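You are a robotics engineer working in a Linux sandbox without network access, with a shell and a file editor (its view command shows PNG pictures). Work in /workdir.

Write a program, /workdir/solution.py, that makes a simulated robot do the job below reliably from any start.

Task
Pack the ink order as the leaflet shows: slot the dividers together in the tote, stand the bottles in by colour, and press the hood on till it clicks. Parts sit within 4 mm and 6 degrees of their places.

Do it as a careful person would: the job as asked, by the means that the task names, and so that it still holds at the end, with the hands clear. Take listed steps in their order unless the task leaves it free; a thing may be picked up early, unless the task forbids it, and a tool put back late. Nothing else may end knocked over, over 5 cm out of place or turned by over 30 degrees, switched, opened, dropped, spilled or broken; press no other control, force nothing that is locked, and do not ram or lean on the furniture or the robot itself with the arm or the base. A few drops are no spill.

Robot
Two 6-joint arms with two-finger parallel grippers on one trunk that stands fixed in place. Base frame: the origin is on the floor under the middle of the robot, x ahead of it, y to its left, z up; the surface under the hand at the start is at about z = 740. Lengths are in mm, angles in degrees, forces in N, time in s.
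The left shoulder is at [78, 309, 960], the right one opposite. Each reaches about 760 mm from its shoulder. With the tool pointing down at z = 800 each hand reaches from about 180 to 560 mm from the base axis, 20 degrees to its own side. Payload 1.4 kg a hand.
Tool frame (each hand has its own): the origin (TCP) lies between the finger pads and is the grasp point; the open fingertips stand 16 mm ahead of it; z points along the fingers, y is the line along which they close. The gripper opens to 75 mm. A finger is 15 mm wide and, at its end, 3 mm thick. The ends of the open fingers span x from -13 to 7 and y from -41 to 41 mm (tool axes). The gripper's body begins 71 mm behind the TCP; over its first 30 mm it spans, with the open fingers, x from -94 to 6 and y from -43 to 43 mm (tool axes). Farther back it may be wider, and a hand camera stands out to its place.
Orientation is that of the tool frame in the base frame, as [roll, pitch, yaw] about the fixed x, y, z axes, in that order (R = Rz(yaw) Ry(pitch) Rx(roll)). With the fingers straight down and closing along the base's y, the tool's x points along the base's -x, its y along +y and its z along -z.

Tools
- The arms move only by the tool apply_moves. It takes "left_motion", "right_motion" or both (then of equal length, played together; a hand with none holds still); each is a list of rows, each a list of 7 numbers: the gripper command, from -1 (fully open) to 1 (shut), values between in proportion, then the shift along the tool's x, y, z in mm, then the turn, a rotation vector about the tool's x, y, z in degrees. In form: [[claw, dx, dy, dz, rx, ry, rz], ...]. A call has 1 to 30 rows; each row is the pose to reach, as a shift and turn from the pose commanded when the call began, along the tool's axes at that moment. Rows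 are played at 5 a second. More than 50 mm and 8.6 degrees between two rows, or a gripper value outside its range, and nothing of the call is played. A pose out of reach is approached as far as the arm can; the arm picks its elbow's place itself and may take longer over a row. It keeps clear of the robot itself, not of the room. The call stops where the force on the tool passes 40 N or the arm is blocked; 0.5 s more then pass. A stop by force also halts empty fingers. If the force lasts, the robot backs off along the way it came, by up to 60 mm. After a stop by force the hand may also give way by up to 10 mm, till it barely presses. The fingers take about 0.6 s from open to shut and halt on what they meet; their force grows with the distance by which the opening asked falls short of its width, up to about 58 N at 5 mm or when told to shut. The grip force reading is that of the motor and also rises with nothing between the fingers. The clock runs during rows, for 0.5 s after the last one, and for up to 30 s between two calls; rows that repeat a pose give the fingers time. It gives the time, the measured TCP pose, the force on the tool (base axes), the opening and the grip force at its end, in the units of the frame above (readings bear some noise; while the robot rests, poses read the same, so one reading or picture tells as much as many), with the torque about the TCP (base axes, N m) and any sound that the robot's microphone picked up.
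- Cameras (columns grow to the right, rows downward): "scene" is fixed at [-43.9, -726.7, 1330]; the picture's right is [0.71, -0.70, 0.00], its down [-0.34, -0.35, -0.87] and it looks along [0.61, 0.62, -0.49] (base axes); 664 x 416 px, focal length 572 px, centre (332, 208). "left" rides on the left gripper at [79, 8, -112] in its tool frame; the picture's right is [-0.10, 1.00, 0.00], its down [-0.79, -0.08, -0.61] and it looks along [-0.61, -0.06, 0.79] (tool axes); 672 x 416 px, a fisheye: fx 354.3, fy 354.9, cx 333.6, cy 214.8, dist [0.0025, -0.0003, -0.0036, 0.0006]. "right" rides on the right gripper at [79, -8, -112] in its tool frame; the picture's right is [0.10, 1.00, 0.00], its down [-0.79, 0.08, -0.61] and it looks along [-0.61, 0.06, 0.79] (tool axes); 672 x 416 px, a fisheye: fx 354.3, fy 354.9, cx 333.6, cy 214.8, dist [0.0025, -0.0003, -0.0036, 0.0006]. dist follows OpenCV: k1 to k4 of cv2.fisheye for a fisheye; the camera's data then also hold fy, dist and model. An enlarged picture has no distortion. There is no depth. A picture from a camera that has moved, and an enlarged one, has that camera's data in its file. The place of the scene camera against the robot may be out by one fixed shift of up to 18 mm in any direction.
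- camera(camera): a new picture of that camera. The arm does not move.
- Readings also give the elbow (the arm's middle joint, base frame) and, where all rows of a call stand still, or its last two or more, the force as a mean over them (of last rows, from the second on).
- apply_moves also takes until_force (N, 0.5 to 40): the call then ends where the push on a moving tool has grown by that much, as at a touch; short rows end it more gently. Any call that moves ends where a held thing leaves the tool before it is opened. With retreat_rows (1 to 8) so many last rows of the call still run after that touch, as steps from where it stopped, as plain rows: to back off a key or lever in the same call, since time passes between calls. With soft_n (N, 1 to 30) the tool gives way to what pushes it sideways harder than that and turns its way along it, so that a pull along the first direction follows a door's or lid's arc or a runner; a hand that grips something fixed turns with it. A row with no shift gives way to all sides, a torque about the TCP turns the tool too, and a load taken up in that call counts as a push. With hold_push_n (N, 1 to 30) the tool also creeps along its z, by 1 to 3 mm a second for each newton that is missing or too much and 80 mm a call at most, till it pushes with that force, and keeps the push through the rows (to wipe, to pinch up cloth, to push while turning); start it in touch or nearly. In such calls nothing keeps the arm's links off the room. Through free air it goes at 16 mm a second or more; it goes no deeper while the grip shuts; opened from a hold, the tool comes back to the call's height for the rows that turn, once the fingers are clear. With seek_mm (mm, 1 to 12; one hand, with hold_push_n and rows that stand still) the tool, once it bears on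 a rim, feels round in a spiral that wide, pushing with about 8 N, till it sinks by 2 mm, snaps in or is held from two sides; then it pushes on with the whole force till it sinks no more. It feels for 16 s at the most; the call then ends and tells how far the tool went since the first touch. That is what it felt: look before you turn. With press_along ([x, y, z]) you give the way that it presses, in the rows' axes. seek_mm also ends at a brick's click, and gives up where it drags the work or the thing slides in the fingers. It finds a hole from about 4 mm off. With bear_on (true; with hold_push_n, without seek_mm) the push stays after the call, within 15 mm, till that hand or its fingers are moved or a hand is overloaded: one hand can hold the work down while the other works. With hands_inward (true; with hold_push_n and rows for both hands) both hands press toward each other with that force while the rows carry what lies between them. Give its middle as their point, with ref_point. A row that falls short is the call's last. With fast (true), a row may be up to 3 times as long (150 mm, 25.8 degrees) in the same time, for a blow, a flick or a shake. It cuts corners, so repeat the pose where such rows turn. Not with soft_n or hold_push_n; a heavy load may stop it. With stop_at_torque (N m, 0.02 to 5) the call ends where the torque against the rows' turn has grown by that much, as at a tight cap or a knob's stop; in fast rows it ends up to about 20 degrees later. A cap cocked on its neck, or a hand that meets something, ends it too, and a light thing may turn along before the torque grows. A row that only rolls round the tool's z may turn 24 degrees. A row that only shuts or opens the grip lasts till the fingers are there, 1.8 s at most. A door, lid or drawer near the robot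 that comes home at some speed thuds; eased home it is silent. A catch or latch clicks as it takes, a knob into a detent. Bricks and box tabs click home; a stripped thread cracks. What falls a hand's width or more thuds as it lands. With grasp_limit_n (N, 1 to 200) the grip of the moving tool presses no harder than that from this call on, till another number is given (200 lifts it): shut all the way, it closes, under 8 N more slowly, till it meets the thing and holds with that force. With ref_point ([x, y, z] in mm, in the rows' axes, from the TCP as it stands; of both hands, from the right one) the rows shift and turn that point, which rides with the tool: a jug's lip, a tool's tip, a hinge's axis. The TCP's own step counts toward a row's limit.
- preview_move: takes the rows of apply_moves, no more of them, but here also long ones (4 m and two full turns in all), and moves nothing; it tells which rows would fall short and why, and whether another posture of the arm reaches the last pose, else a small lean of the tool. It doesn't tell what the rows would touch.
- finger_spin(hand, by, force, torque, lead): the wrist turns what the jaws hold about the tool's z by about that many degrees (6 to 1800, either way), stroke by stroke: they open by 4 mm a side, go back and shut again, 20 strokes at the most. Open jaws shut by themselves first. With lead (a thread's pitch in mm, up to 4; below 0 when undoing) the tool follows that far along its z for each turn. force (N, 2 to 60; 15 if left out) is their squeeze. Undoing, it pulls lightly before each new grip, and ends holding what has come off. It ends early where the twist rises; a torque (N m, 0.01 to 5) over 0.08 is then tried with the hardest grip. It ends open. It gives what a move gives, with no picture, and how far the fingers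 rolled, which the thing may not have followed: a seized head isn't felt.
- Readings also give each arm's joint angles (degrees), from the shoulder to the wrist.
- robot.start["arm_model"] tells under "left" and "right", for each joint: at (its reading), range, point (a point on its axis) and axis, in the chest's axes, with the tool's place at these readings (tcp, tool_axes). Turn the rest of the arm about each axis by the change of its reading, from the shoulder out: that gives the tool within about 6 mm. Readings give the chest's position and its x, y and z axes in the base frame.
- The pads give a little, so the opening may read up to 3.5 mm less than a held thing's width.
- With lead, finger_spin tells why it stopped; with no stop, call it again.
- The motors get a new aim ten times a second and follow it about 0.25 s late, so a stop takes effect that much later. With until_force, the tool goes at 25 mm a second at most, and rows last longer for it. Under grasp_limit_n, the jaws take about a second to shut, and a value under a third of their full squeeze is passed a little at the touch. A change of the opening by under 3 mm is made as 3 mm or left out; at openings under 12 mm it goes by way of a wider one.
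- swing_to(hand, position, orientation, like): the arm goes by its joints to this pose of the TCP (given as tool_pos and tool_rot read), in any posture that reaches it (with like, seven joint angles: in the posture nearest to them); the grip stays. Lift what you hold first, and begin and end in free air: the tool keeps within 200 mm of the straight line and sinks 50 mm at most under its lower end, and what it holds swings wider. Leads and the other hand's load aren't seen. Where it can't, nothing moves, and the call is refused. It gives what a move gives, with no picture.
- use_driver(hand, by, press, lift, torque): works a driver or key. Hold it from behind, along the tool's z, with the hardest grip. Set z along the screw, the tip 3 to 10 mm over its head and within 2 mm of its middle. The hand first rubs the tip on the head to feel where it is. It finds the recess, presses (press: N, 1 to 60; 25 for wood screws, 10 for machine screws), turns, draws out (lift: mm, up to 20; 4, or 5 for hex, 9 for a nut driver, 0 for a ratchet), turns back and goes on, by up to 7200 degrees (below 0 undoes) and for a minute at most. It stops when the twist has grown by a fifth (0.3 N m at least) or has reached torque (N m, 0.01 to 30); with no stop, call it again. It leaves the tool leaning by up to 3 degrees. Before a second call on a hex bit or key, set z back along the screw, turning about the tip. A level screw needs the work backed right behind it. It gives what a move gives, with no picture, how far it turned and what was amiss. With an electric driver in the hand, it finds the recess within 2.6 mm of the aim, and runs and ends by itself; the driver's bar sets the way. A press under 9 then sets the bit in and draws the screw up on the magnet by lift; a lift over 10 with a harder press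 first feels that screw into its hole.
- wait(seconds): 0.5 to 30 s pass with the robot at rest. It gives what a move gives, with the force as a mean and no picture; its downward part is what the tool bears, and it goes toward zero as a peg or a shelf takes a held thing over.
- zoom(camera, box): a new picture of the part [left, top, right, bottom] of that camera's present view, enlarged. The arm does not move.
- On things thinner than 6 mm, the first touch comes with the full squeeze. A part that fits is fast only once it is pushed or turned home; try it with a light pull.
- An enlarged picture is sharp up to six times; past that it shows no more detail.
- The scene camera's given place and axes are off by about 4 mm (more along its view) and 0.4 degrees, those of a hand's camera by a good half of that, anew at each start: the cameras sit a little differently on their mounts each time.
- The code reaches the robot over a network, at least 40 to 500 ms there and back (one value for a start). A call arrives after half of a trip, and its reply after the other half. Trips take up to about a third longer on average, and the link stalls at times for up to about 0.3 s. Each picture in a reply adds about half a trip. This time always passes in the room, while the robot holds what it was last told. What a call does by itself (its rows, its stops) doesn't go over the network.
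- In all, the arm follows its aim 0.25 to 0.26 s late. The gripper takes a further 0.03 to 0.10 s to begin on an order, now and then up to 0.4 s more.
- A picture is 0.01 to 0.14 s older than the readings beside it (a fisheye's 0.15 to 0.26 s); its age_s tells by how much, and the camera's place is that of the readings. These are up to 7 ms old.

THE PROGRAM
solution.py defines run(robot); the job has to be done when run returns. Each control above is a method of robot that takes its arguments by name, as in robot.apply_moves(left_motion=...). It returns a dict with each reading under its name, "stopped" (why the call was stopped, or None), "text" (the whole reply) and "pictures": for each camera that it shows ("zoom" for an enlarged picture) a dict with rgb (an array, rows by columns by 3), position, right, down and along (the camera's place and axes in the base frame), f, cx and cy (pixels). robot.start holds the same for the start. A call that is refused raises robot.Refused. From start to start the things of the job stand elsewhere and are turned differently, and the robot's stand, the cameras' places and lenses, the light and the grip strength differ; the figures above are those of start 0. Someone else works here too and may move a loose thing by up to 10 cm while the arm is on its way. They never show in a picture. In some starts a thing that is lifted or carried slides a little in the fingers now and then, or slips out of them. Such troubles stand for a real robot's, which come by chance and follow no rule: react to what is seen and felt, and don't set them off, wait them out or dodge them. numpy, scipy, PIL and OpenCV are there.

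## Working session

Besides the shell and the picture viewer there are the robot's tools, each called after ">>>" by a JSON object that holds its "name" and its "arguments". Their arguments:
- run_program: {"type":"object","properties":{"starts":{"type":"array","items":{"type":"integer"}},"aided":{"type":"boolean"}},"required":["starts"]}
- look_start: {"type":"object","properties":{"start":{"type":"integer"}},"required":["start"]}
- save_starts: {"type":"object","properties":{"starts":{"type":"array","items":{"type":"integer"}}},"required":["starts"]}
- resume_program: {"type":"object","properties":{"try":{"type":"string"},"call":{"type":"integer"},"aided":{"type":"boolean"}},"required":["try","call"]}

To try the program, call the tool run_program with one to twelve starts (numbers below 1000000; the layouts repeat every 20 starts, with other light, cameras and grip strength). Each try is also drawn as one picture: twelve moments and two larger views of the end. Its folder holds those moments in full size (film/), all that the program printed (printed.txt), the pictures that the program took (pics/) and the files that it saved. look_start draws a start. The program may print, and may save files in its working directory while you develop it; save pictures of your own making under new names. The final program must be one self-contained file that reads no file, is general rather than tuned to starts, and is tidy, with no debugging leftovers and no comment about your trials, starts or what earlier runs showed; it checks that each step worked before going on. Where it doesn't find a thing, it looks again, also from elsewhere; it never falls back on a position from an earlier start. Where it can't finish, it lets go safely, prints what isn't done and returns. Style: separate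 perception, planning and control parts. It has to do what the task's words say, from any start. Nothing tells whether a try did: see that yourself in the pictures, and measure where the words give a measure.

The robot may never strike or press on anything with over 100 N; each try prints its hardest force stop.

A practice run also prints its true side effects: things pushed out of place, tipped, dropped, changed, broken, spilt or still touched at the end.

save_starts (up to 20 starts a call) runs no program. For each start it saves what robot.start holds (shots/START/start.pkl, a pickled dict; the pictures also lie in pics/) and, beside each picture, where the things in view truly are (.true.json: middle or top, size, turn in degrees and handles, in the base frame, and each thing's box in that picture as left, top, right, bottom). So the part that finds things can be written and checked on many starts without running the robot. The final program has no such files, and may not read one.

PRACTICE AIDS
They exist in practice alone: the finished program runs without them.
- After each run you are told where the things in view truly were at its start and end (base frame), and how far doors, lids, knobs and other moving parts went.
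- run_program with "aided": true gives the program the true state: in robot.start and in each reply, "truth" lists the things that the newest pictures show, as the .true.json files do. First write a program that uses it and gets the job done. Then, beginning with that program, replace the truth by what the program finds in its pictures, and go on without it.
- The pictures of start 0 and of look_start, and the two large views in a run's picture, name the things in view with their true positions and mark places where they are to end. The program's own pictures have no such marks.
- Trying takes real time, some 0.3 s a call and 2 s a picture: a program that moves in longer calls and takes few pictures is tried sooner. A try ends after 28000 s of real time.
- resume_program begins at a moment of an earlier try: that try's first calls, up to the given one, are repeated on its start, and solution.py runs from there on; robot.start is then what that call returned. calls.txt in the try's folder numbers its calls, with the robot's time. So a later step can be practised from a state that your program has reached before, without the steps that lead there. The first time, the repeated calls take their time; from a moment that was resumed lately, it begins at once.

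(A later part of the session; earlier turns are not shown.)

```bash
cd /workdir && sed -n '66,$p' src/30_vision.py; cat dev/rp.py; cat dev/sub.py; ls dev tmp | head -80
```

```text
        return np.all((pixels >= border) & (pixels <= self.size - 1 - border), axis=-1)

    def sample(self, pixels):
        """Colours at an array of (rows, columns, 2) pixel places."""
        return cv2.remap(self.rgb, pixels.astype(np.float32), None, cv2.INTER_LINEAR,
                         borderMode=cv2.BORDER_REPLICATE)

    def likeness_at(self, pixels, material, blur):
        """The likeness to a material round (rows, columns, 2) pixel places."""
        if (material, blur) not in self._likeness:
            half = cv2.resize(self.rgb, None, fx=0.5, fy=0.5, interpolation=cv2.INTER_AREA)
            alike = likeness(half, material)
            if material == BLACK:
                alike *= np.clip(4 - 5 * half[..., 1] / np.median(half[..., 1]), 0, 1)
            self._likeness[material, blur] = cv2.GaussianBlur(alike, (0, 0), blur / 2)
        return cv2.remap(self._likeness[material, blur], (pixels / 2 - 0.25).astype(np.float32), None,
                         cv2.INTER_LINEAR, borderValue=0.3)


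class EdgeSet:
    """The visible edge points of one body, and the picture's edges that may be theirs."""

    def __init__(self, view, placed, index, reach, spacing=4.0):
        self.view, self.index, self.spacing = view, index, spacing
        self._predict(placed)
        self._search(reach)

    def _predict(self, placed):
        view, (body, frame) = self.view, placed[self.index]
        points, directions = body.outline(inverse(frame)[:3, 3], self.spacing)
        seen = apply(frame, points)
        pixels = view.project(seen)
        along = view.project(apply(frame, points + 0.5 * directions)) - pixels
        keep = view.contains(pixels, 5) & (seen[:, 2] > 5) & (np.linalg.norm(along, axis=1) > 0.15)
        keep[keep] = trace(placed, unit(seen[keep]))[0] > np.linalg.norm(seen[keep], axis=1) - 1.5
        points, seen, pixels = points[keep], seen[keep], pixels[keep]
        across = unit(along[keep]) @ np.array([[0.0, 1.0], [-1.0, 0.0]])
        rays = [view.rays(pixels + step * across) for step in (-3.0, -1.0, 1.0, 3.0)]
        depth, material, normal, owner = (
            part.reshape(4, len(points), *part.shape[1:]) for part in trace(placed, np.vstack(rays)))

        def step_between(i, j):
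            gap = np.abs(np.sum((rays[j] * depth[j][:, None] - rays[i] * depth[i][:, None]) * normal[i], 1))
            return (gap > 4) & ((owner[i] >= 0) | (owner[j] >= 0)) | (material[i] != material[j])

        def crease_between(i, j):
            return np.linalg.norm(normal[i] - normal[j], axis=1) > 0.45

        crowded = step_between(0, 1) | step_between(2, 3)
        busy = crease_between(0, 1) | crease_between(2, 3)
        keep = ~crowded & (step_between(1, 2) | crease_between(1, 2) & ~busy)
        keep &= (material != HAND).all(0) & (owner[1:3] == self.index).any(0)
        _, first = np.unique(np.round(points[keep] / 0.3), axis=0, return_index=True)
        keep = np.flatnonzero(keep)[first]
        self.points, self.pixels, self.across = points[keep], pixels[keep], across[keep]
        self.sides = material[1:3, keep]
        self.scale = view.focal[0] / np.linalg.norm(seen[keep], axis=1)

    def _search(self, reach):
        candidates = max(6, int(0.8 * reach))
        self.places, self.merits = np.zeros((2, len(self.points), candidates))
        if not len(self.points):
            return
        half = int(np.clip(reach * np.median(self.scale), 5, 70))
        steps = np.arange(-half - 2, half + 3.0)
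        line = self.pixels[:, None] + steps[:, None] * self.across[:, None]
        along = self.across[:, None, ::-1] * [1, -1]
        profile = np.mean([self.view.sample(line + k * along) for k in (-2.4, -0.8, 0.8, 2.4)], 0)
        slope = np.linalg.norm(profile[:, 2:] - profile[:, :-2], axis=2)
        faint = (self.sides == GLASS).any(0) & (self.sides != YELLOW).all(0)
        if faint.any():
            slope[faint] = self._faint_slope(line[faint], along[faint])
        before, here, after = slope[:, :-2], slope[:, 1:-1], slope[:, 2:]
        sides = profile[:, :-4], profile[:, 4:]
        contrast = np.maximum(here - 2.0, 0) / (8 + 0.1 * profile[:, 2:-2].mean(2))
        merit = contrast / (contrast + 0.6) * ((here >= before) & (here > after))
        merit *= self.view.contains(line[:, 2:-2], 2)
        for colours, materials in zip(sides, self.sides):
            for material in np.unique(materials):
                rows = materials == material
                merit[rows] *= 0.05 + 0.95 * likeness(colours[rows], material, RIM_HUES)
        peak = steps[2:-2] + np.clip(0.5 * (after - before) / (2 * here - before - after + 1e-6), -1, 1)
        best = np.argsort(-merit, axis=1)[:, :candidates]
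        self.merits = np.take_along_axis(merit, best, 1)
        self.places = np.take_along_axis(peak, best, 1)

    def _faint_slope(self, line, along):
        """The edges of clear things show only as a step that keeps on along them."""
        profiles = np.array([self.view.sample(line + k * along) for k in np.linspace(-30, 30, 25)])
        steps = np.sort(profiles[:, :, 2:] - profiles[:, :, :-2], axis=0)[7:-7].mean(0)
        return np.minimum(3 * np.linalg.norm(steps, axis=2), 30 + 0.01 * np.linalg.norm(steps, axis=2))

    def moved(self, frame):
        """How far each point has moved across its edge, in pixels, with the body at frame."""
        return np.sum((self.view.project(apply(frame, self.points)) - self.pixels) * self.across, 1)

    def slopes(self, frame):
        """How fast the points move as the body shifts and turns."""
        return slopes_of(lambda step: self.moved(nudge(frame, step)), 6, 0.01).T

    def equations(self, moved, slopes, blur):
        """The normal equations for a step that takes the points to their likeliest edges."""
        sigma = np.maximum(blur * self.scale, 0.8)
        gaps = self.places - moved[..., None]
        belief = self.merits * np.exp(-0.5 * (gaps / sigma[:, None]) ** 2)
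        total = belief.sum(-1)
        weights = total / (total + 0.15) / sigma ** 2 * self.spacing / 12.0
        wanted = (belief * gaps).sum(-1) / (total + 1e-9)
        return (slopes * weights[..., None, :]) @ slopes.T, (weights * wanted) @ slopes.T

    def support(self, moved, blur=0.0):
        """For each point the merit of the edge that it lies on."""
        gaps = (self.places - moved[..., None]) / np.maximum(blur * self.scale, 1.2)[:, None]
        return (self.merits * np.exp(-0.5 * gaps ** 2)).max(-1, initial=0)


@dataclass
class Fit:
    frame: np.ndarray      # the body's pose in the camera's frame
    support: float         # the mean merit of the edges under its outline, 0 to 1
    points: int
    doubt: np.ndarray      # the covariance of its shift and turn

    @property
    def worth(self):
        return self.support * min(self.points, 60)


def fit_body(view, body, expected, spread, others=(), reach=8.0, start=None, spacing=4.0):
    """Fit one body to the picture's edges, among other bodies that may hide it.

    spread is the covariance of the expected pose's shift and turn along the body's
    axes.  reach is how far its outline may be from the picture's, in mm.
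    """
    prior = np.linalg.inv(spread)
    frame = expected if start is None else start
    while True:
        edges = EdgeSet(view, [(body, frame), *others], 0, reach, spacing)
        if len(edges.points) < 8:
            return Fit(frame, 0.0, len(edges.points), spread)
        for blur in reach * np.array([0.5, 0.35, 0.25, 0.18, 0.12, 0.12]):
            information, wish = edges.equations(edges.moved(frame), edges.slopes(frame), blur)
            frame = nudge(frame, np.linalg.solve(information + prior, wish + prior @ offset(frame, expected)))
        if reach < 2.0:
            return Fit(frame, float(edges.support(edges.moved(frame)).mean()), len(edges.points),
                       np.linalg.inv(information + prior))
        reach /= 2.5


def fits_around(view, body, expected, spread, others, centre):
    """Fits from the few best poses that many random guesses about a centre slide to."""
    edges = EdgeSet(view, [(body, centre), *others], 0, 18.0, 5.0)
    if len(edges.points) < 8:
        return []
    prior, slopes, home = np.linalg.inv(spread), edges.slopes(centre), offset(centre, expected)
    sizes = np.geomspace(0.25, 1.6, 60)[:, None]
    steps = sizes * np.random.default_rng(0).multivariate_normal(np.zeros(6), spread, len(sizes))
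    for blur in (3.5, 2.8, 2.2, 1.7, 1.3, 1.0, 1.0):
        information, wish = edges.equations(steps @ slopes, slopes, blur)
        steps += np.linalg.solve(information + prior, (wish + (home - steps) @ prior)[..., None])[..., 0]
    scores = edges.support(steps @ slopes, 1.0).sum(1) - 0.5 * np.sum((steps - home) @ prior * (steps - home), 1)
    chosen = []
    for step in steps[np.argsort(-scores)]:
        if all(np.abs((step - other) @ slopes / edges.scale).max() > 3 for other in chosen):
            chosen.append(step)
    return [fit_body(view, body, expected, spread, others, 4.0, nudge(centre, step)) for step in chosen[:3]]


def colour_probes(view, body, frame, others, step):
    """Points on the body with their materials, and points beside it, where these must be absent."""
    corners = view.project(apply(frame, body.corners))
    pitch = step * view.focal[0] / np.linalg.norm(apply(frame, body.middle))
    low = np.maximum(corners.min(0) - 4 * pitch, 0)
    high = np.minimum(corners.max(0) + 4 * pitch, view.size)
    nothing = np.zeros((0, 3)), np.zeros(0, int), np.zeros(0)
    if np.any(high - low < 4 * pitch):
        return nothing
    grid = np.stack(np.meshgrid(*(np.arange(a, b, pitch) for a, b in zip(low, high))), -1)
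    rays = view.rays(grid.reshape(-1, 2))
    depth, material, _, owner = trace([(body, frame), *others], rays)
    inside = (owner == 0).reshape(grid.shape[:2])
    if not inside.any():
        return nothing
    away, nearest = distance_transform_edt(~inside, return_indices=True)
    nearest = np.ravel_multi_index(nearest, inside.shape).ravel()
    keep = (away.ravel() < 3.1) & (owner <= 0)
    keep &= np.isin(material[nearest], list(HUES))
    points = apply(inverse(frame), rays * depth[nearest, None])
    return points[keep], material[nearest][keep], np.where(owner == 0, 1.0, -0.7)[keep]


def search_body(view, body, expected, spread, others=(), step=9.0, seed=0):
    """A rough pose from the colours alone: rounds of random guesses, each about the last one's best."""
    random = np.random.default_rng(seed)
    prior, cloud, mean = np.linalg.inv(spread), spread, np.zeros(6)
    for blur in (12, 9, 7, 5, 4, 3, 3, 2, 2, 2):
        frame = nudge(expected, mean)
        points, materials, weights = colour_probes(view, body, frame, others, step)
        if len(points) < 10:
            break
        steps = random.multivariate_normal(mean, cloud, 240)
        turns = Rotation.from_rotvec(steps[:, 3:], degrees=True).as_matrix()
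        pixels = view.project(apply(expected, points @ turns.transpose(0, 2, 1) + steps[:, None, :3]))
        score = -0.002 * np.sum(steps @ prior * steps, 1)
        for material in np.unique(materials):
            mine = materials == material
            share = weights[mine] / np.sqrt(mine.sum() * len(mine))
            score += view.likeness_at(pixels[:, mine], material, blur) @ share
        best = steps[np.argsort(-score)[:24]]
        cloud = 0.3 * cloud + 0.7 * (best - mean).T @ (best - mean) / len(best)
        mean = best.mean(0)
    return nudge(expected, mean)


def find_body(view, body, expected, spread, others=(), enough=0.5, tries=4, marker=None):
    """Fit a body near where it is expected, and failing that wherever its colours show it to be."""
    near = best = fit_body(view, body, expected, spread, others)
    marker, fits = marker or body, []
    for seed in range(tries):
        if seed == 0:
            fits = fits_around(view, body, expected, spread, others, expected)
        elif best.support < enough or best.points < 30:
            start = search_body(view, marker, expected, spread, others, min(9, marker.radius / 10), seed)
            fits = [fit_body(view, body, expected, spread, others, start=start),
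                    *fits_around(view, body, expected, spread / 4, others, start)]
        best = max([best, *fits], key=lambda found: found.worth)
    return best if best.worth > 1.08 * near.worth else near
import sys;sys.path.insert(0,'/workdir/dev')
from dl import *
class _R: pass
_C={}
def _load(run):
    if run not in _C:
        d='/workdir/runs/'+run
        _C[run]=pickle.load(open(d+'/snap.pkl','rb'))+(sorted(glob.glob(d+'/pics/*_zoom.png'),key=lambda f:int(f.split('/')[-1].split('_')[0])),)
    return _C[run]
def picture(run,pic):
    f=_load(run)[3][pic-1];p=json.load(open(f[:-4]+'.json'));p['rgb']=cv2.imread(f)[:,:,::-1];return View(p)
def replay(run,pic,job=None):
    """job, scene, hand, view as they were when that picture was taken (things kept if job is given)"""
    snaps,start,pics,_=_load(run);side,s=snaps[pic];new=job is None
    if new:
        r=_R();r.start={**start,'pictures':pics};job=Job(r)
    sc=job.scene;c=sc.calibration;c.state,c.doubt,c.last=s['state'].copy(),s['doubt'].copy(),dict(s['last'])
    for k,h in s['hands'].items(): vars(sc.hands[k]).update(h)
    for name,colour,place,kind,di in s['things'] if new else ():
        t=sc.dividers[di] if di is not None else sc.rack if name=='rack' else sc.hood if name=='hood' else new_bottle(colour,place)
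        t.place=place;t.holder={None:None,'tote':sc.tote,'rack':sc.rack,**sc.hands}[kind];sc.add(t)
        if kind in sc.hands: sc.hands[kind].load=t
    return job,sc,sc.hands[side],picture(run,pic)
def show(sc): return ' '.join(b.name[:3]+'~'*int(is_lying(b.frame))+str(np.round(b.middle[:2]).astype(int)) for b in sc.bottles())
def sub(p,*pairs):
    p='/workdir/'+p;s=open(p).read()
    for a,b in pairs:
        assert a in s,(p,a)
        assert s.count(a)==1,('multiple',p,a)
        s=s.replace(a,b)
    open(p,'w').write(s)
dev:
body.py
crop.py
cut.py
cutdiv.py
dl.py
drop.py
ex1.py
ex2.py
ex3.py
ex4.py
ex5.py
exlib.py
force.py
giveup.py
hood1.py
hood2.py
injdiv.py
inject.py
inject2.py
kin.py
ov.py
res.py
rp.py
show.py
sub.py
sum.sh
trace.py

tmp:
X.pkl
a.png
a0.txt
a1.png
a1.txt
acc.pkl
acc.py
acc2.npy
acc2.py
b.png
b0.py
b1.py
b2.py
ba.py
bend.py
bias.py
bias2.py
body.pkl
c.png
cal.py
cal2.py
cal3.py
cal4.py
cases.pkl
cells.pkl
cells.py
cells2.py
cov0.pkl
cov1.pkl
cover.py
cover2.py
cover3.py
cover4.py
covs.py
data.pkl
e.py
e1.py
e2.py
e3.py
e4.py
e5.py
ed.py
ed1.py
ed2.py
ed3.py
ed4.py
ends.py
ex0.pkl
ex1.pkl
f1.py
```

```bash
cd /workdir && for f in dev/res.py dev/inject2.py dev/cut.py dev/trace.py dev/dl.py; do echo "#### $f"; cat $f; done; cat src/60_control.py
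```

```text
#### dev/res.py


_BLOB = [{'state': ('A', [-0.160135998159464, 0.4250899019323647, -1.7783266972069907, 0.38400036392138354, 0.7480964094170963, 5.091154417894972, 6.206355095375439, -1.5330505463054478, 1.0958427304529763, 0.6949759552001376, -0.1317344515905849, -0.1548714491524399, -0.4820545039392114, -0.40279843359701895, 0.4741950734683879, -1.405245321309066, -0.6989374508371894, 0.29076346292354743, 0.8551044646395578, 0.7917181450694973, -3.2723625806560155, 0.21921027262939732, -0.23010864598434233, 0.13477079515760637, 591.7860310289459, -61.73245375714801, -0.49904518907768636]), 'doubt': ('A', [[0.9192828815075703, 0.12156985161596194, -0.13083496629849586, -0.02228211589944705, 0.09768268156571024, -0.0026308791671762147, -0.5266033650296805, 1.278744950736741, 0.13703930372290038, 0.0031133575462200754, 0.03825436626092308, -0.06435363367516818, -0.07738466506416175, -0.018595138317473378, 0.020717112704626575, 0.0007064926894536176, 0.0005594368153851166, -0.004529695322494023, 0.05294726363113871, 0.026348671141577698, -0.023774961351809405, 0.004209764835357487, -0.0014449347746288647, 0.004844627116032811, 0.20499748761761272, -0.7438968282092947, -0.08101863253673333], [0.12156985161596194, 0.9280242390143616, -0.7568262532957172, 0.06540448009488538, 0.03396176689779965, -0.016020941770764612, -1.3306199554856042, 0.7540184850641586, -1.800109424737751, 0.017340884113436598, 0.022073187903002667, -0.022836943208202586, -0.09978925982923906, 0.00021668349456499138, 0.0006005073943849506, -0.0020566148375424677, -0.0006736276713944779, 0.009235673571651833, -0.01261182069036591, 0.007661164452646777, 0.012310700806418235, 0.0038205871983001817, 0.0010243843019712292, -0.004780321064188967, 0.43790462256653456, -0.9094265684595966, -0.10533924104306241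], [-0.13083496629849586, -0.7568262532957172, 2.655671072964923, -0.8260356128512502, -0.04176006358963205, 0.02550437204522327, -0.9707163895206115, -0.7491395213301647, 0.3963900365209509, -0.02282785033406531, 0.02883286914481373, 0.024389623753620644, 0.1119575503112629, 0.0001285674095815891, -0.0011461515255591958, 0.0024373328751382903, 0.0007911783412868432, -0.010750640751019985, 0.013930692488566189, -0.00981271193210036, -0.014182356660885456, -0.004643670806742552, -0.0011914604928203519, 0.005430413983919155, -0.49047800159986693, 1.019699041987715, 0.11865188361155102], [-0.02228211589944705, 0.06540448009488538, -0.8260356128512502, 4.007353862988278, -0.033526835070652475, 0.03742933634122295, 0.954043392860651, -0.2633757385437356, 1.7603965433129527, 0.013224708669772836, -0.4320587684622709, 0.007897563240838974, 0.00657174613504438, -0.0011761160001218225, 0.0016218212798762327, -0.0007253808991843471, -0.00021354997230429908, 0.002213985503006232, -0.0011360341568531782, 0.005407017567076905, 0.0030168077168110305, 0.001726264599175545, 0.0002884509242519189, -0.0005079946663803607, -0.026646979500714752, 0.06543536350764273, 0.00423002009523363], [0.09768268156571024, 0.03396176689779965, -0.04176006358963205, -0.033526835070652475, 0.6569944857124836, 0.02915102873921763, 0.1986616416979064, -0.37879906701472615, -0.10302082236804813, 0.4402134737715497, 0.08587392280465078, -0.022169408696540462, -0.000881188916966439, -0.0004383951918914665, 0.0006488760525147538, -0.00037876979266775895, -0.00011482362512920637, 0.0012726137899897144, -0.0010571436265456786, 0.0024672389076233914, 0.0017611058983934694, 0.0008484279512074734, 0.0001608746925321071, -0.0004003750507585531, 0.005058220443695042, -0.005657695620499434, -0.0020503531934758937], [-0.0026308791671762147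, -0.016020941770764612, 0.02550437204522327, 0.03742933634122295, 0.02915102873921763, 1.9163378138051785, -0.03469354445370773, 1.6068086125559065, -0.06852879049438107, 0.01469565345410141, -0.03197584196949223, 1.799075578442448, 0.020527455869074743, 0.0029229475039106306, -0.004418112269839725, 0.0027478529587662763, 0.0008381596664265472, -0.009553979438733092, 0.008352839976543906, -0.017259203427628118, -0.013049051131677583, -0.006076632002666563, -0.0011819502685238756, 0.0032549252848223104, -0.09700181986097235, 0.1719185379913533, 0.02892931858905976], [-0.5266033650296805, -1.3306199554856042, -0.9707163895206115, 0.954043392860651, 0.1986616416979064, -0.03469354445370773, 33.19382269299135, -1.9109792686633944, 5.2338429112836105, -0.011333000912731726, 1.2484070339302415, 0.11587310307244787, 0.5663425111695084, -0.005625117197295247, 0.0030555326067349736, 0.007975749877589335, 0.002704983442287841, -0.040185000110275204, 0.06157263170819609, -0.019078942231467583, -0.05280599604043419, -0.013367758980993032, -0.004250547523993599, 0.023424659158804356, -2.4723722304933364, 5.1857985931413815, 0.5863943329161116], [1.278744950736741, 0.7540184850641586, -0.7491395213301647, -0.2633757385437356, -0.37879906701472615, 1.6068086125559065, -1.9109792686633944, 30.29940583966185, -1.2426409503143387, -1.3300887990148422, 0.21622554927941254, 0.9169479028017243, -0.07362257211147796, -0.006730563658814047, 0.011175036962509162, -0.008787702479225466, -0.0027277034463251424, 0.031204004723199428, -0.033593956794362646, 0.05074144397124096, 0.04449478846204313, 0.018650364013908443, 0.003933846472933503, -0.011324943168916649, 0.35879077323863173, -0.6209492134831743, -0.09970444781115634], [0.13703930372290038, -1.800109424737751, 0.3963900365209509, 1.7603965433129527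, -0.10302082236804813, -0.06852879049438107, 5.2338429112836105, -1.2426409503143387, 26.637441696531944, 0.032088295028924484, -0.36436406605977206, -0.021304349142375258, -0.2733470122313236, 0.007527851019711317, -0.009215677672029, 0.0018315756677984658, 0.00044776875241858065, 0.0002285621594500051, -0.009237146457822112, -0.02507831571795811, -0.0027874424314437967, -0.005748169232206418, -0.00046546445446389833, -0.00504656391633262, 1.1620287538401488, -2.5426412294075575, -0.2660157802961403], [0.0031133575462200754, 0.017340884113436598, -0.02282785033406531, 0.013224708669772836, 0.4402134737715497, 0.01469565345410141, -0.011333000912731726, -1.3300887990148422, 0.032088295028924484, 0.8300945875704946, 0.03571740537715635, 0.025049958690671517, -0.01572981805723718, -0.003142216149813905, 0.004823923464082067, -0.0031387705800606097, -0.0009606339391981414, 0.010801495068290937, -0.010053845507337275, 0.019505656870593885, 0.015112439918711841, 0.006883200876133859, 0.0013618393915506605, -0.0036246124907441998, 0.07985738456944977, -0.124548163530297, -0.0252694135286189], [0.03825436626092308, 0.022073187903002667, 0.02883286914481373, -0.4320587684622709, 0.08587392280465078, -0.03197584196949223, 1.2484070339302415, 0.21622554927941254, -0.36436406605977206, 0.03571740537715635, 0.7652199092493526, -0.0017192717079677466, -0.01875394345636573, 0.0008615592546186209, -0.001120999481356258, 0.0003697023312893737, 0.00010355654068820914, -0.0007814301823773138, -0.00011749002955208806, -0.0034224991183168935, -0.0012597604349844636, -0.0009597878698514758, -0.00013191041919385606, -0.00011753479404791523, 0.07919619099754277, -0.17600151831329286, -0.017478750782669434], [-0.06435363367516818, -0.022836943208202586, 0.024389623753620644, 0.007897563240838974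, -0.022169408696540462, 1.799075578442448, 0.11587310307244787, 0.9169479028017243, -0.021304349142375258, 0.025049958690671517, -0.0017192717079677466, 2.206472384489697, 0.005065144924260493, 0.0009919015400192718, -0.0013947611291845428, 0.0006755211751032606, 0.00020114722565801535, -0.002297245307063794, 0.0013351444009853796, -0.004695247087671179, -0.0029193480289935146, -0.0015755276282192997, -0.0002744696619185648, 0.0007211530345451678, -0.022315615801071845, 0.04273568517421466, 0.007212708476542784], [-0.07738466506416175, -0.09978925982923906, 0.1119575503112629, 0.00657174613504438, -0.000881188916966439, 0.020527455869074743, 0.5663425111695084, -0.07362257211147796, -0.2733470122313236, -0.01572981805723718, -0.01875394345636573, 0.005065144924260493, 0.22566160651618783, 0.06769169676674243, -0.08694896752340106, -0.01619325907020676, 0.048816222088610646, 0.07454834276698065, 0.4754914616938775, -0.21207321486452205, -0.7000410238467772, 0.05159907234930425, -0.027794057263600343, 0.031505030940008054, -0.31857988910644297, 0.9227035740413461, 0.09858175803704307], [-0.018595138317473378, 0.00021668349456499138, 0.0001285674095815891, -0.0011761160001218225, -0.0004383951918914665, 0.0029229475039106306, -0.005625117197295247, -0.006730563658814047, 0.007527851019711317, -0.003142216149813905, 0.0008615592546186209, 0.0009919015400192718, 0.06769169676674243, 0.3678357536921086, -0.3483371613468371, 0.04573283993927746, 0.026013038661253034, 0.03158158247570257, -0.31071948607810085, 0.7879466566826214, -1.0922309606058946, 0.05877383557448357, -0.046787748307433916, -0.04742181272893654, 0.12944339834975355, 0.15468822736415977, 0.02191236650988468], [0.020717112704626575, 0.0006005073943849506, -0.0011461515255591958, 0.0016218212798762327, 0.0006488760525147538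, -0.004418112269839725, 0.0030555326067349736, 0.011175036962509162, -0.009215677672029, 0.004823923464082067, -0.001120999481356258, -0.0013947611291845428, -0.08694896752340106, -0.3483371613468371, 0.8776951165683354, -0.5546482561600018, -0.0798614771033821, -0.07028961243586995, -1.5306455188522774, -0.7808662528754879, -0.4468727570006318, -0.021559868084123707, 0.07777214082937181, 0.04909331323457405, -0.1416540930682022, -0.1670394534138943, -0.025864716239557314], [0.0007064926894536176, -0.0020566148375424677, 0.0024373328751382903, -0.0007253808991843471, -0.00037876979266775895, 0.0027478529587662763, 0.007975749877589335, -0.008787702479225466, 0.0018315756677984658, -0.0031387705800606097, 0.0003697023312893737, 0.0006755211751032606, -0.01619325907020676, 0.04573283993927746, -0.5546482561600018, 0.7633724839817511, 0.06660001975130525, -0.12185244764044553, 1.0362886310523105, -0.4602706740537126, 1.517576839570116, 0.10587767869315115, -0.14524346161401, -0.07185637828683467, -0.011010079600230928, -0.019002968365036968, 0.002741415257929774], [0.0005594368153851166, -0.0006736276713944779, 0.0007911783412868432, -0.00021354997230429908, -0.00011482362512920637, 0.0008381596664265472, 0.002704983442287841, -0.0027277034463251424, 0.00044776875241858065, -0.0009606339391981414, 0.00010355654068820914, 0.00020114722565801535, 0.048816222088610646, 0.026013038661253034, -0.0798614771033821, 0.06660001975130525, 0.24863258029965704, 0.017010603061000634, -0.2617446858332522, 0.1933532666021586, 0.00029247797086975674, -0.07696214597783693, -0.21648116341675738, 0.004404221229782978, -0.005899380224612986, -0.008893760297069755, 0.0004983696627177529], [-0.004529695322494023, 0.009235673571651833, -0.010750640751019985, 0.002213985503006232, 0.0012726137899897144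, -0.009553979438733092, -0.040185000110275204, 0.031204004723199428, 0.0002285621594500051, 0.010801495068290937, -0.0007814301823773138, -0.002297245307063794, 0.07454834276698065, 0.03158158247570257, -0.07028961243586995, -0.12185244764044553, 0.017010603061000634, 6.685048201980456, 0.6578622837036529, -4.841884322968112, -0.3040858978372385, -0.05423694335634066, 0.035696179609108245, -6.515766958076892, 0.06960645891532619, 0.0786906962805882, -0.00743674114415562], [0.05294726363113871, -0.01261182069036591, 0.013930692488566189, -0.0011360341568531782, -0.0010571436265456786, 0.008352839976543906, 0.06157263170819609, -0.033593956794362646, -0.009237146457822112, -0.010053845507337275, -0.00011749002955208806, 0.0013351444009853796, 0.4754914616938775, -0.31071948607810085, -1.5306455188522774, 1.0362886310523105, -0.2617446858332522, 0.6578622837036529, 11.083459783833156, -1.1358626706821826, 2.5427681615478095, 0.03748043469426855, 0.48692813817834624, 0.2529171704221042, -0.4045237332269136, -0.5168584800754227, -0.041547916115034694], [0.026348671141577698, 0.007661164452646777, -0.00981271193210036, 0.005407017567076905, 0.0024672389076233914, -0.017259203427628118, -0.019078942231467583, 0.05074144397124096, -0.02507831571795811, 0.019505656870593885, -0.0034224991183168935, -0.004695247087671179, -0.21207321486452205, 0.7879466566826214, -0.7808662528754879, -0.4602706740537126, 0.1933532666021586, -4.841884322968112, -1.1358626706821826, 10.031934443708721, -1.011957302277679, -0.4624530923476209, -0.0023117514945705216, 5.0520066432813096, -0.16814395625146167, -0.15416922535312277, -0.04749360892626729], [-0.023774961351809405, 0.012310700806418235, -0.014182356660885456, 0.0030168077168110305, 0.0017611058983934694, -0.013049051131677583, -0.05280599604043419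, 0.04449478846204313, -0.0027874424314437967, 0.015112439918711841, -0.0012597604349844636, -0.0029193480289935146, -0.7000410238467772, -1.0922309606058946, -0.4468727570006318, 1.517576839570116, 0.00029247797086975674, -0.3040858978372385, 2.5427681615478095, -1.011957302277679, 11.168778122178134, -0.5453354711658284, 0.019811876204470842, -0.1407814411952204, 0.20132828680713893, 0.2748251499751728, 0.007031866113765389], [0.004209764835357487, 0.0038205871983001817, -0.004643670806742552, 0.001726264599175545, 0.0008484279512074734, -0.006076632002666563, -0.013367758980993032, 0.018650364013908443, -0.005748169232206418, 0.006883200876133859, -0.0009597878698514758, -0.0015755276282192997, 0.05159907234930425, 0.05877383557448357, -0.021559868084123707, 0.10587767869315115, -0.07696214597783693, -0.05423694335634066, 0.03748043469426855, -0.4624530923476209, -0.5453354711658284, 0.1796355624949164, 0.018376846183399527, -0.00876846397757156, -0.017855529676366087, -0.01012518356453082, -0.011730295285785479], [-0.0014449347746288647, 0.0010243843019712292, -0.0011914604928203519, 0.0002884509242519189, 0.0001608746925321071, -0.0011819502685238756, -0.004250547523993599, 0.003933846472933503, -0.00046546445446389833, 0.0013618393915506605, -0.00013191041919385606, -0.0002744696619185648, -0.027794057263600343, -0.046787748307433916, 0.07777214082937181, -0.14524346161401, -0.21648116341675738, 0.035696179609108245, 0.48692813817834624, -0.0023117514945705216, 0.019811876204470842, 0.018376846183399527, 0.23492678305851664, 0.026604994015823787, 0.013042886724262268, 0.018496272323090222, -5.8865663615541946e-05], [0.004844627116032811, -0.004780321064188967, 0.005430413983919155, -0.0005079946663803607, -0.0004003750507585531, 0.0032549252848223104, 0.023424659158804356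, -0.011324943168916649, -0.00504656391633262, -0.0036246124907441998, -0.00011753479404791523, 0.0007211530345451678, 0.031505030940008054, -0.04742181272893654, 0.04909331323457405, -0.07185637828683467, 0.004404221229782978, -6.515766958076892, 0.2529171704221042, 5.0520066432813096, -0.1407814411952204, -0.00876846397757156, 0.026604994015823787, 6.591469748510623, -0.05864750579393152, -0.05255477280818361, -0.0007475904742798049], [0.20499748761761272, 0.43790462256653456, -0.49047800159986693, -0.026646979500714752, 0.005058220443695042, -0.09700181986097235, -2.4723722304933364, 0.35879077323863173, 1.1620287538401488, 0.07985738456944977, 0.07919619099754277, -0.022315615801071845, -0.31857988910644297, 0.12944339834975355, -0.1416540930682022, -0.011010079600230928, -0.005899380224612986, 0.06960645891532619, -0.4045237332269136, -0.16814395625146167, 0.20132828680713893, -0.017855529676366087, 0.013042886724262268, -0.05864750579393152, 2.202519267172933, -2.727899878507051, -0.30980785247117093], [-0.7438968282092947, -0.9094265684595966, 1.019699041987715, 0.06543536350764273, -0.005657695620499434, 0.1719185379913533, 5.1857985931413815, -0.6209492134831743, -2.5426412294075575, -0.124548163530297, -0.17600151831329286, 0.04273568517421466, 0.9227035740413461, 0.15468822736415977, -0.1670394534138943, -0.019002968365036968, -0.008893760297069755, 0.0786906962805882, -0.5168584800754227, -0.15416922535312277, 0.2748251499751728, -0.01012518356453082, 0.018496272323090222, -0.05255477280818361, -2.727899878507051, 8.880568249177616, 0.9169202889532528], [-0.08101863253673333, -0.10533924104306241, 0.11865188361155102, 0.00423002009523363, -0.0020503531934758937, 0.02892931858905976, 0.5863943329161116, -0.09970444781115634, -0.2660157802961403, -0.0252694135286189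, -0.017478750782669434, 0.007212708476542784, 0.09858175803704307, 0.02191236650988468, -0.025864716239557314, 0.002741415257929774, 0.0004983696627177529, -0.00743674114415562, -0.041547916115034694, -0.04749360892626729, 0.007031866113765389, -0.011730295285785479, -5.8865663615541946e-05, -0.0007475904742798049, -0.30980785247117093, 0.9169202889532528, 0.1126537378424981]]), 'last': {'left': ('A', [-17.612910464211836, 27.37612568932863, 132.26676201440654, -52.61311584833649, 77.17138337885132, -10.157032580048053]), 'right': ('A', [-9.031778641181972, 27.057534755809343, 75.98712291189241, 55.81780099515632, 44.91593897243939, -60.58830088939362])}, 'hands': {'left': {'read': ('A', [[-0.9741219351144402, 0.08990926768162781, 0.2073711144635421, 376.5], [0.08865204086877267, 0.9959441076921455, -0.015367172905173504, 337.0], [-0.20791169081775931, 0.003414372306799064, -0.9781416415238903, 991.2], [0.0, 0.0, 0.0, 1.0]]), 'joints': ('A', [-6.275767752249465, 8.68298005693805, 91.77901121850437, 67.73464000002582, 87.82626578454472, -11.234545041154774]), 'mount': ('A', [[-0.09548778703280845, -0.7880226156728001, -0.6081960536831653, 80.28984403872988], [0.9954305091992558, -0.07532873452918226, -0.05868290304291079, 9.29584577063433], [0.0004288156815525401, -0.6110204079590389, 0.7916147277398786, -114.51751414822851], [0.0, 0.0, 0.0, 1.0]]), 'opening': 35.5}, 'right': {'read': ('A', [[-0.5873495955420818, -0.585932990638443, 0.5583036656677471, 431.9], [-0.4236098883576251, 0.8103585212691724, 0.4048132032086913, -190.8], [-0.68961954373567, 0.0012639176915522354, -0.724170758460928, 988.6], [0.0, 0.0, 0.0, 1.0]]), 'joints': ('A', [11.237657848587418, -1.810376269252913, 112.04127740846923, 28.90150121889377, 73.24597149066597, -18.326366155250412]), 'mount': ('A',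 [[0.09920834725906542, -0.7873328180303376, -0.6084938269913118, 79.13457255716473], [0.9950666699664322, 0.07859662722276851, 0.060538355702161616, -10.105171593258518], [0.00016172829348599463, -0.6114978363343674, 0.7912460868796425, -114.36543660141483], [0.0, 0.0, 0.0, 1.0]]), 'opening': 39.6}}, 'things': [['rack', 0, ('A', [[0.9955112479147395, -0.0943001592063579, 0.008052033838876082, 529.5985249510934], [0.09433643189496126, 0.9955313043079431, -0.004249677672282573, 184.72692954496958], [-0.007615306468902149, 0.0049902020646473534, 0.9999585516363779, 737.2301690041661], [0.0, 0.0, 0.0, 1.0]]), None, None], ['short divider', 0, ('A', [[1.0, 0.0, 0.0, 0.0], [0.0, 1.0, 0.0, -50.0], [0.0, 0.0, 1.0, 7.6], [0.0, 0.0, 0.0, 1.0]]), 'tote', 0], ['short divider', 0, ('A', [[1.0, 0.0, 0.0, 0.0], [0.0, 1.0, 0.0, 50.0], [0.0, 0.0, 1.0, 7.6], [0.0, 0.0, 0.0, 1.0]]), 'tote', 1], ['short divider', 0, ('A', [[1.0, 0.0, 0.0, 0.0], [0.0, 1.0, 0.0, 0.0], [0.0, 0.0, 1.0, 7.6], [0.0, 0.0, 0.0, 1.0]]), 'tote', 2], ['long divider', 0, ('A', [[6.123233995736766e-17, 1.0, 0.0, -25.0], [-1.0, 6.123233995736766e-17, 0.0, 0.0], [0.0, 0.0, 1.0, 7.6], [0.0, 0.0, 0.0, 1.0]]), 'tote', 3], ['long divider', 0, ('A', [[6.123233995736766e-17, 1.0, 0.0, 25.0], [-1.0, 6.123233995736766e-17, 0.0, 0.0], [0.0, 0.0, 1.0, 7.6], [0.0, 0.0, 0.0, 1.0]]), 'tote', 4], ['hood', 0, ('A', [[-0.011039831229121493, 0.9998167239611295, 0.01564099146724899, -0.9563947235723163], [-0.9999389573477563, -0.011045539674148308, 0.00027862446284953164, 1.6572884912303607], [0.00045133658945687387, -0.01563696073261577, 0.9998776333903641, 49.49430984645073], [0.0, 0.0, 0.0, 1.0]]), 'tote', None], ['black bottle', 6, ('A', [[0.8639738698093969, -0.503536260757187, -0.0006216021584412929, -1.2825013424317149], [0.5035364736469469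, 0.863973935191119, 0.0002429353244471493, 75.40669505806193], [0.0004147213180723321, -0.0005228891312476044, 0.999999777296567, 7.593846443651955], [0.0, 0.0, 0.0, 1.0]]), 'tote', None], ['black bottle', 6, ('A', [[0.7596275323620226, -0.6503582408220063, -0.0004131252689937537, -1.7322794872565055], [0.6503578482662268, 0.7596275735224675, -0.0007866021193581186, -24.0941357975488], [0.0008253945162179232, 0.00032884536587291825, 0.9999996052922306, 7.666841822218203], [0.0, 0.0, 0.0, 1.0]]), 'tote', None], ['black bottle', 6, ('A', [[0.5457287688600376, -0.83796164035026, -0.00063256620758101, -0.3969920639688098], [0.8379614877638211, 0.5457290880665723, -0.0005544931681367913, 25.543528222731595], [0.0008098537843389498, -0.00022746324642343522, 0.9999996461985967, 7.761486316490391], [0.0, 0.0, 0.0, 1.0]]), 'tote', None], ['blue bottle', 7, ('A', [[0.984169106565959, -0.17723194050299346, -9.458701446272441e-05, -50.94917452160314], [0.17723194592320374, 0.9841691087447815, 5.231423143968616e-05, -26.551435943367864], [8.381786496708128e-05, -6.824989104822391e-05, 0.9999999941582587, 7.867060280941814], [0.0, 0.0, 0.0, 1.0]]), 'tote', None], ['black bottle', 6, ('A', [[0.5107245044419912, -0.8597444189337455, -0.00012113940977155335, 0.9844544121963281], [0.8597444236622794, 0.5107244838535825, 0.00016605453570338655, -75.43666562245733], [-8.089559777999703e-05, -0.00018895705249246953, 0.9999999788755669, 7.747189350310464], [0.0, 0.0, 0.0, 1.0]]), 'tote', None], ['blue bottle', 7, ('A', [[0.8598609504884632, -0.5105280622132203, -0.0004934753167072791, -51.230932774768235], [0.5105275303302425, 0.8598609304853341, -0.0009060903931186115, 24.493153421292867], [0.0008869047175825242, 0.0005271790119391746, 0.9999994677410136, 7.677151107962345], [0.0, 0.0, 0.0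, 1.0]]), 'tote', None], ['blue bottle', 7, ('A', [[0.9849653372362783, -0.17275208935665756, -8.119829883954338e-06, 48.745891578543706], [0.1727520678629606, 0.984965236062116, -0.0004547506716680113, 25.405726320531446], [8.655687882383684e-05, 0.0004465109312755031, 0.9999998965679417, 7.380039341976044], [0.0, 0.0, 0.0, 1.0]]), 'tote', None], ['blue bottle', 7, ('A', [[0.9425452850032343, -0.33407715332205906, 0.000917249365849437, 48.02402487139523], [0.3340779262200323, 0.9425450450756095, -0.0008815985152346591, -25.390442340301774], [-0.0005700269225388857, 0.0011373792897707872, 0.9999991907185014, 7.308357038934901], [0.0, 0.0, 0.0, 1.0]]), 'tote', None], ['red bottle', 8, ('A', [[0.9434523948585245, 0.3315035982234925, 0.0017155175866681875, 48.86390942074013], [-0.33150679388806475, 0.9434503963457953, 0.0021436513288975796, 72.71612000950057], [-0.0009078776182161161, -0.002591138715005522, 0.9999962308720919, 6.372981054393449], [0.0, 0.0, 0.0, 1.0]]), 'tote', None], ['red bottle', 8, ('A', [[0.985667559058685, -0.16869685431532547, -0.0009134349484447534, 48.919195933314086], [0.16869739868915035, 0.9856677326844623, 0.0005553559103961371, -75.67838892674371], [0.0008066565594774638, -0.0007014904042827369, 0.9999994286080401, 8.018474781727718], [0.0, 0.0, 0.0, 1.0]]), 'tote', None], ['red bottle', 8, ('A', [[0.7609444534599259, -0.6488169897214798, -0.00022934107716405042, -50.4470540621835], [0.6488165752240819, 0.7609442908868314, -0.0009153585265948451, 74.22459812775396], [0.0007684159470740565, 0.0005477367014973688, 0.9999995547606196, 7.6085374590263655], [0.0, 0.0, 0.0, 1.0]]), 'tote', None], ['red bottle', 8, ('A', [[0.748032846907511, 0.663657497850367, -0.002363365065533669, -49.03321180376497], [-0.66366059433171, 0.7480333687392275, -0.0008335369983246554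, -75.24456387931465], [0.0012146928528562688, 0.0021919853178733024, 0.999996859855889, 9.21347613955777], [0.0, 0.0, 0.0, 1.0]]), 'tote', None]]}, {'stopped': None, 'text': 't: 0.0\nleft_tool_pos: [288.8, 427.4, 970.5]\nleft_tool_rot: [179.5, -0.4, -179.7]\nleft_wrist_force: [-0.9, -0.1, -0.4]\nleft_moment: [-0.02, 0.0, -0.01]\nleft_grip_width: 74.9\nleft_grasp_force: 0.1\nleft_joint angles: [-24.7, 6.5, 0.0, 99.9, 73.7, 90.7, -24.4]\nleft_elbow: [105.0, 321.0, 1222.1]\nright_tool_pos: [232.8, -495.6, 1028.2]\nright_tool_rot: [-179.3, 0.2, 179.8]\nright_wrist_force: [0.4, 0.0, 0.7]\nright_moment: [-0.01, 0.0, 0.03]\nright_grip_width: 74.9\nright_grasp_force: 0.1\nright_joint angles: [-41.9, 4.7, 0.0, 88.7, 86.0, 90.3, -41.7]\nright_elbow: [91.0, -327.7, 1223.1]\nchest position: [0.1, -0.1, 959.9]\nchest axes: [[1.0, 0.0, 0.0], [0.0, 1.0, 0.0], [0.0, 0.0, 1.0]]', 't': 0.0, 'left_tool_pos': [288.8, 427.4, 970.5], 'left_tool_rot': [179.5, -0.4, -179.7], 'left_wrist_force': [-0.9, -0.1, -0.4], 'left_moment': [-0.02, 0.0, -0.01], 'left_grip_width': 74.9, 'left_grasp_force': 0.1, 'left_joint angles': [-24.7, 6.5, 0.0, 99.9, 73.7, 90.7, -24.4], 'left_elbow': [105.0, 321.0, 1222.1], 'right_tool_pos': [232.8, -495.6, 1028.2], 'right_tool_rot': [-179.3, 0.2, 179.8], 'right_wrist_force': [0.4, 0.0, 0.7], 'right_moment': [-0.01, 0.0, 0.03], 'right_grip_width': 74.9, 'right_grasp_force': 0.1, 'right_joint angles': [-41.9, 4.7, 0.0, 88.7, 86.0, 90.3, -41.7], 'right_elbow': [91.0, -327.7, 1223.1], 'chest position': [0.1, -0.1, 959.9], 'chest axes': [[1.0, 0.0, 0.0], [0.0, 1.0, 0.0], [0.0, 0.0, 1.0]], 'arm_model': {'left': {'at': [-24.7, 6.52, 0.0, 99.92, 73.71, 90.65, -24.38], 'range': [[-148.0, 173.0], [-88.0, 118.0], [0.0, 0.0], [2.0, 175.0], [-88.0, 88.0], [2.0, 178.0], [-118.0, 118.0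]], 'point': [[60.0, 300.0, -40.9], [78.2, 308.3, 0.0], [78.2, 308.3, 0.0], [105.4, 320.9, 262.3], [334.3, 426.2, 250.5], [370.0, 442.6, 176.4], [333.9, 426.4, 141.2]], 'axis': [[0.0, 0.0, -1.0], [-0.4179, 0.9085, 0.0], [0.0, 0.0, 0.0], [-0.4179, 0.9085, 0.0], [-0.4179, 0.9085, 0.0], [0.9085, 0.4179, -0.0026], [0.0071, -0.0092, 0.9999]], 'slides': [False, False, False, False, False, False, False], 'tcp': [288.9, 427.4, 10.6], 'tool_axes': [[-1.0, -0.0057, 0.007], [-0.0056, 0.9999, 0.0093], [-0.0071, 0.0092, -0.9999]]}, 'right': {'at': [-41.91, 4.66, 0.0, 88.74, 85.98, 90.33, -41.72], 'range': [[-148.0, 173.0], [-88.0, 118.0], [0.0, 0.0], [2.0, 175.0], [-88.0, 88.0], [2.0, 178.0], [-118.0, 118.0]], 'point': [[60.0, -300.0, -40.9], [74.9, -313.3, 0.0], [74.9, -313.3, 0.0], [90.9, -327.7, 263.1], [275.5, -493.4, 308.5], [305.5, -520.3, 234.9], [276.3, -494.4, 199.2]], 'axis': [[0.0, 0.0, 1.0], [0.6679, 0.7442, 0.0], [0.0, 0.0, 0.0], [0.6679, 0.7442, 0.0], [0.6679, 0.7442, 0.0], [-0.7442, 0.6679, -0.0108], [0.0041, -0.0115, -0.9999]], 'slides': [False, False, False, False, False, False, False], 'tcp': [232.8, -495.7, 68.0], 'tool_axes': [[-1.0, 0.0034, -0.0042], [0.0034, 0.9999, -0.0115], [0.0041, -0.0115, -0.9999]]}}}, {'scene': {'position': ('A', [257.9, -928.5, 1245.5]), 'right': ('A', [0.9034, -0.4289, 0.0]), 'down': ('A', [-0.1859, -0.3915, -0.9012]), 'along': ('A', [0.3865, 0.8141, -0.4334]), 'f': 539.2, 'cx': 332.0, 'cy': 208.0, 'age_s': 0.024, 'shape': [416, 664, 3]}, 'right': {'position': ('A', [151.7, -502.3, 1140.6]), 'right': ('A', [-0.0958, 0.9953, -0.0128]), 'down': ('A', [0.7855, 0.0835, 0.6132]), 'along': ('A', [0.6114, 0.0487, -0.7899]), 'f': 354.3, 'cx': 333.6, 'cy': 214.8, 'fy': 354.9, 'dist': ('A', [0.0025, -0.0003, -0.0036, 0.0006]), 'model': 'fisheye',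 'age_s': 0.214, 'shape': [416, 672, 3]}, 'left': {'position': ('A', [209.8, 433.8, 1083.0]), 'right': ('A', [0.0903, 0.9959, 0.0076]), 'down': ('A', [0.7927, -0.0765, 0.6048]), 'along': ('A', [0.6029, -0.0486, -0.7964]), 'f': 354.3, 'cx': 333.6, 'cy': 214.8, 'fy': 354.9, 'dist': ('A', [0.0025, -0.0003, -0.0036, 0.0006]), 'model': 'fisheye', 'age_s': 0.189, 'shape': [416, 672, 3]}}]
< truncated lines 5-515 >
..., 1), repeat=6):
            used = slopes * chosen
            change = -np.linalg.solve(used.T @ used + 0.01 * np.eye(6), used.T @ now)
            cost = np.sum((used @ change + now) ** 2) + scatter @ chosen + 0.01 * change @ change
            if cost < best[0] and self.linkage.room(self.joints + change) > -3:
                best = (cost, change)
        if best[1].any():
            self.step(best[1], touching)
        return best[1].any()

    def give(self, joints, point=FINGERTIP):
        """How far the joints give in a posture for each newton with which a point of the tool bears down."""
        levers = -slopes_of(lambda change: apply(self.tool_at(joints + change), point), 6)[2]
        return np.degrees(levers) / STIFFNESS

    def strength(self, joints):
        """The most force with which the fingertips can bear down."""
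        return MOST_BEND / abs(self.give(joints)[1:4].sum())

    def push(self, joints, force):
        """Bear down with the fingertips in a posture, by aiming each joint beyond it as far as that takes."""
        bend = min(force, self.strength(joints)) * self.give(joints)
        start, end = self.linkage.solve(self.aim)[0], joints + bend + self.trail.lead(np.clip(bend, -1, 1))
        count = int(np.abs(end - start).max() / 0.8) + 1
        return self._play([start + (end - start) * min(k, count) / count for k in range(1, count + 4)])

    def lowered(self, joints, rider, height):
        """The joints after the shoulder alone has brought a frame that rides on the tool to a height."""
        here, there = ((self.tool_at(joints + angle * SHOULDER) @ rider)[2, 3] for angle in (0, 1))
        return joints + SHOULDER * (height - here) / (there - here)

    def set_opening(self, opening):
        self.claw = 1 - 2 * opening / FULL_OPENING
        self._play([self.linkage.solve(self.aim)[0]] * 2)

    def reset_aim(self):
        """After a stop the commanded pose is not known; in free air, command one outright."""
        if not self.aim_known:
            aim, angles = self.read, Rotation.from_matrix(self.read[:3, :3]).as_euler("xyz", degrees=True)
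            try:
                self._take(self._call(
                    self.robot.swing_to, hand=self.side, position=aim[:3, 3].tolist(), orientation=angles.tolist(),
                    like=list(map(float, self.reply[f"{self.side}_joint angles"]))))
            except Failure:
                return
            self.aim, self.aim_known = aim, not self.reply["stopped"]
```

```bash
cd /workdir && export OMP_NUM_THREADS=1 && cat > tmp/l0.py <<'E'
import glob,cv2,numpy as np
d='runs/051_start316'
files=sorted(glob.glob(d+'/pics/*_zoom.png'),key=lambda f:int(f.split('/')[-1].split('_')[0]))
ims=[]
for f in files[-17:-5]:
    im=cv2.imread(f); im=cv2.resize(im,(400,300),interpolation=cv2.INTER_AREA); cv2.putText(im,f.split('/')[-1][:4],(3,22),0,.8,(0,255,255),2); ims.append(im)
cv2.imwrite('tmp/m.png',np.vstack([np.hstack(ims[i:i+4]) for i in range(0,12,4)]))
E
python tmp/l0.py
```

```text
(no output)
```

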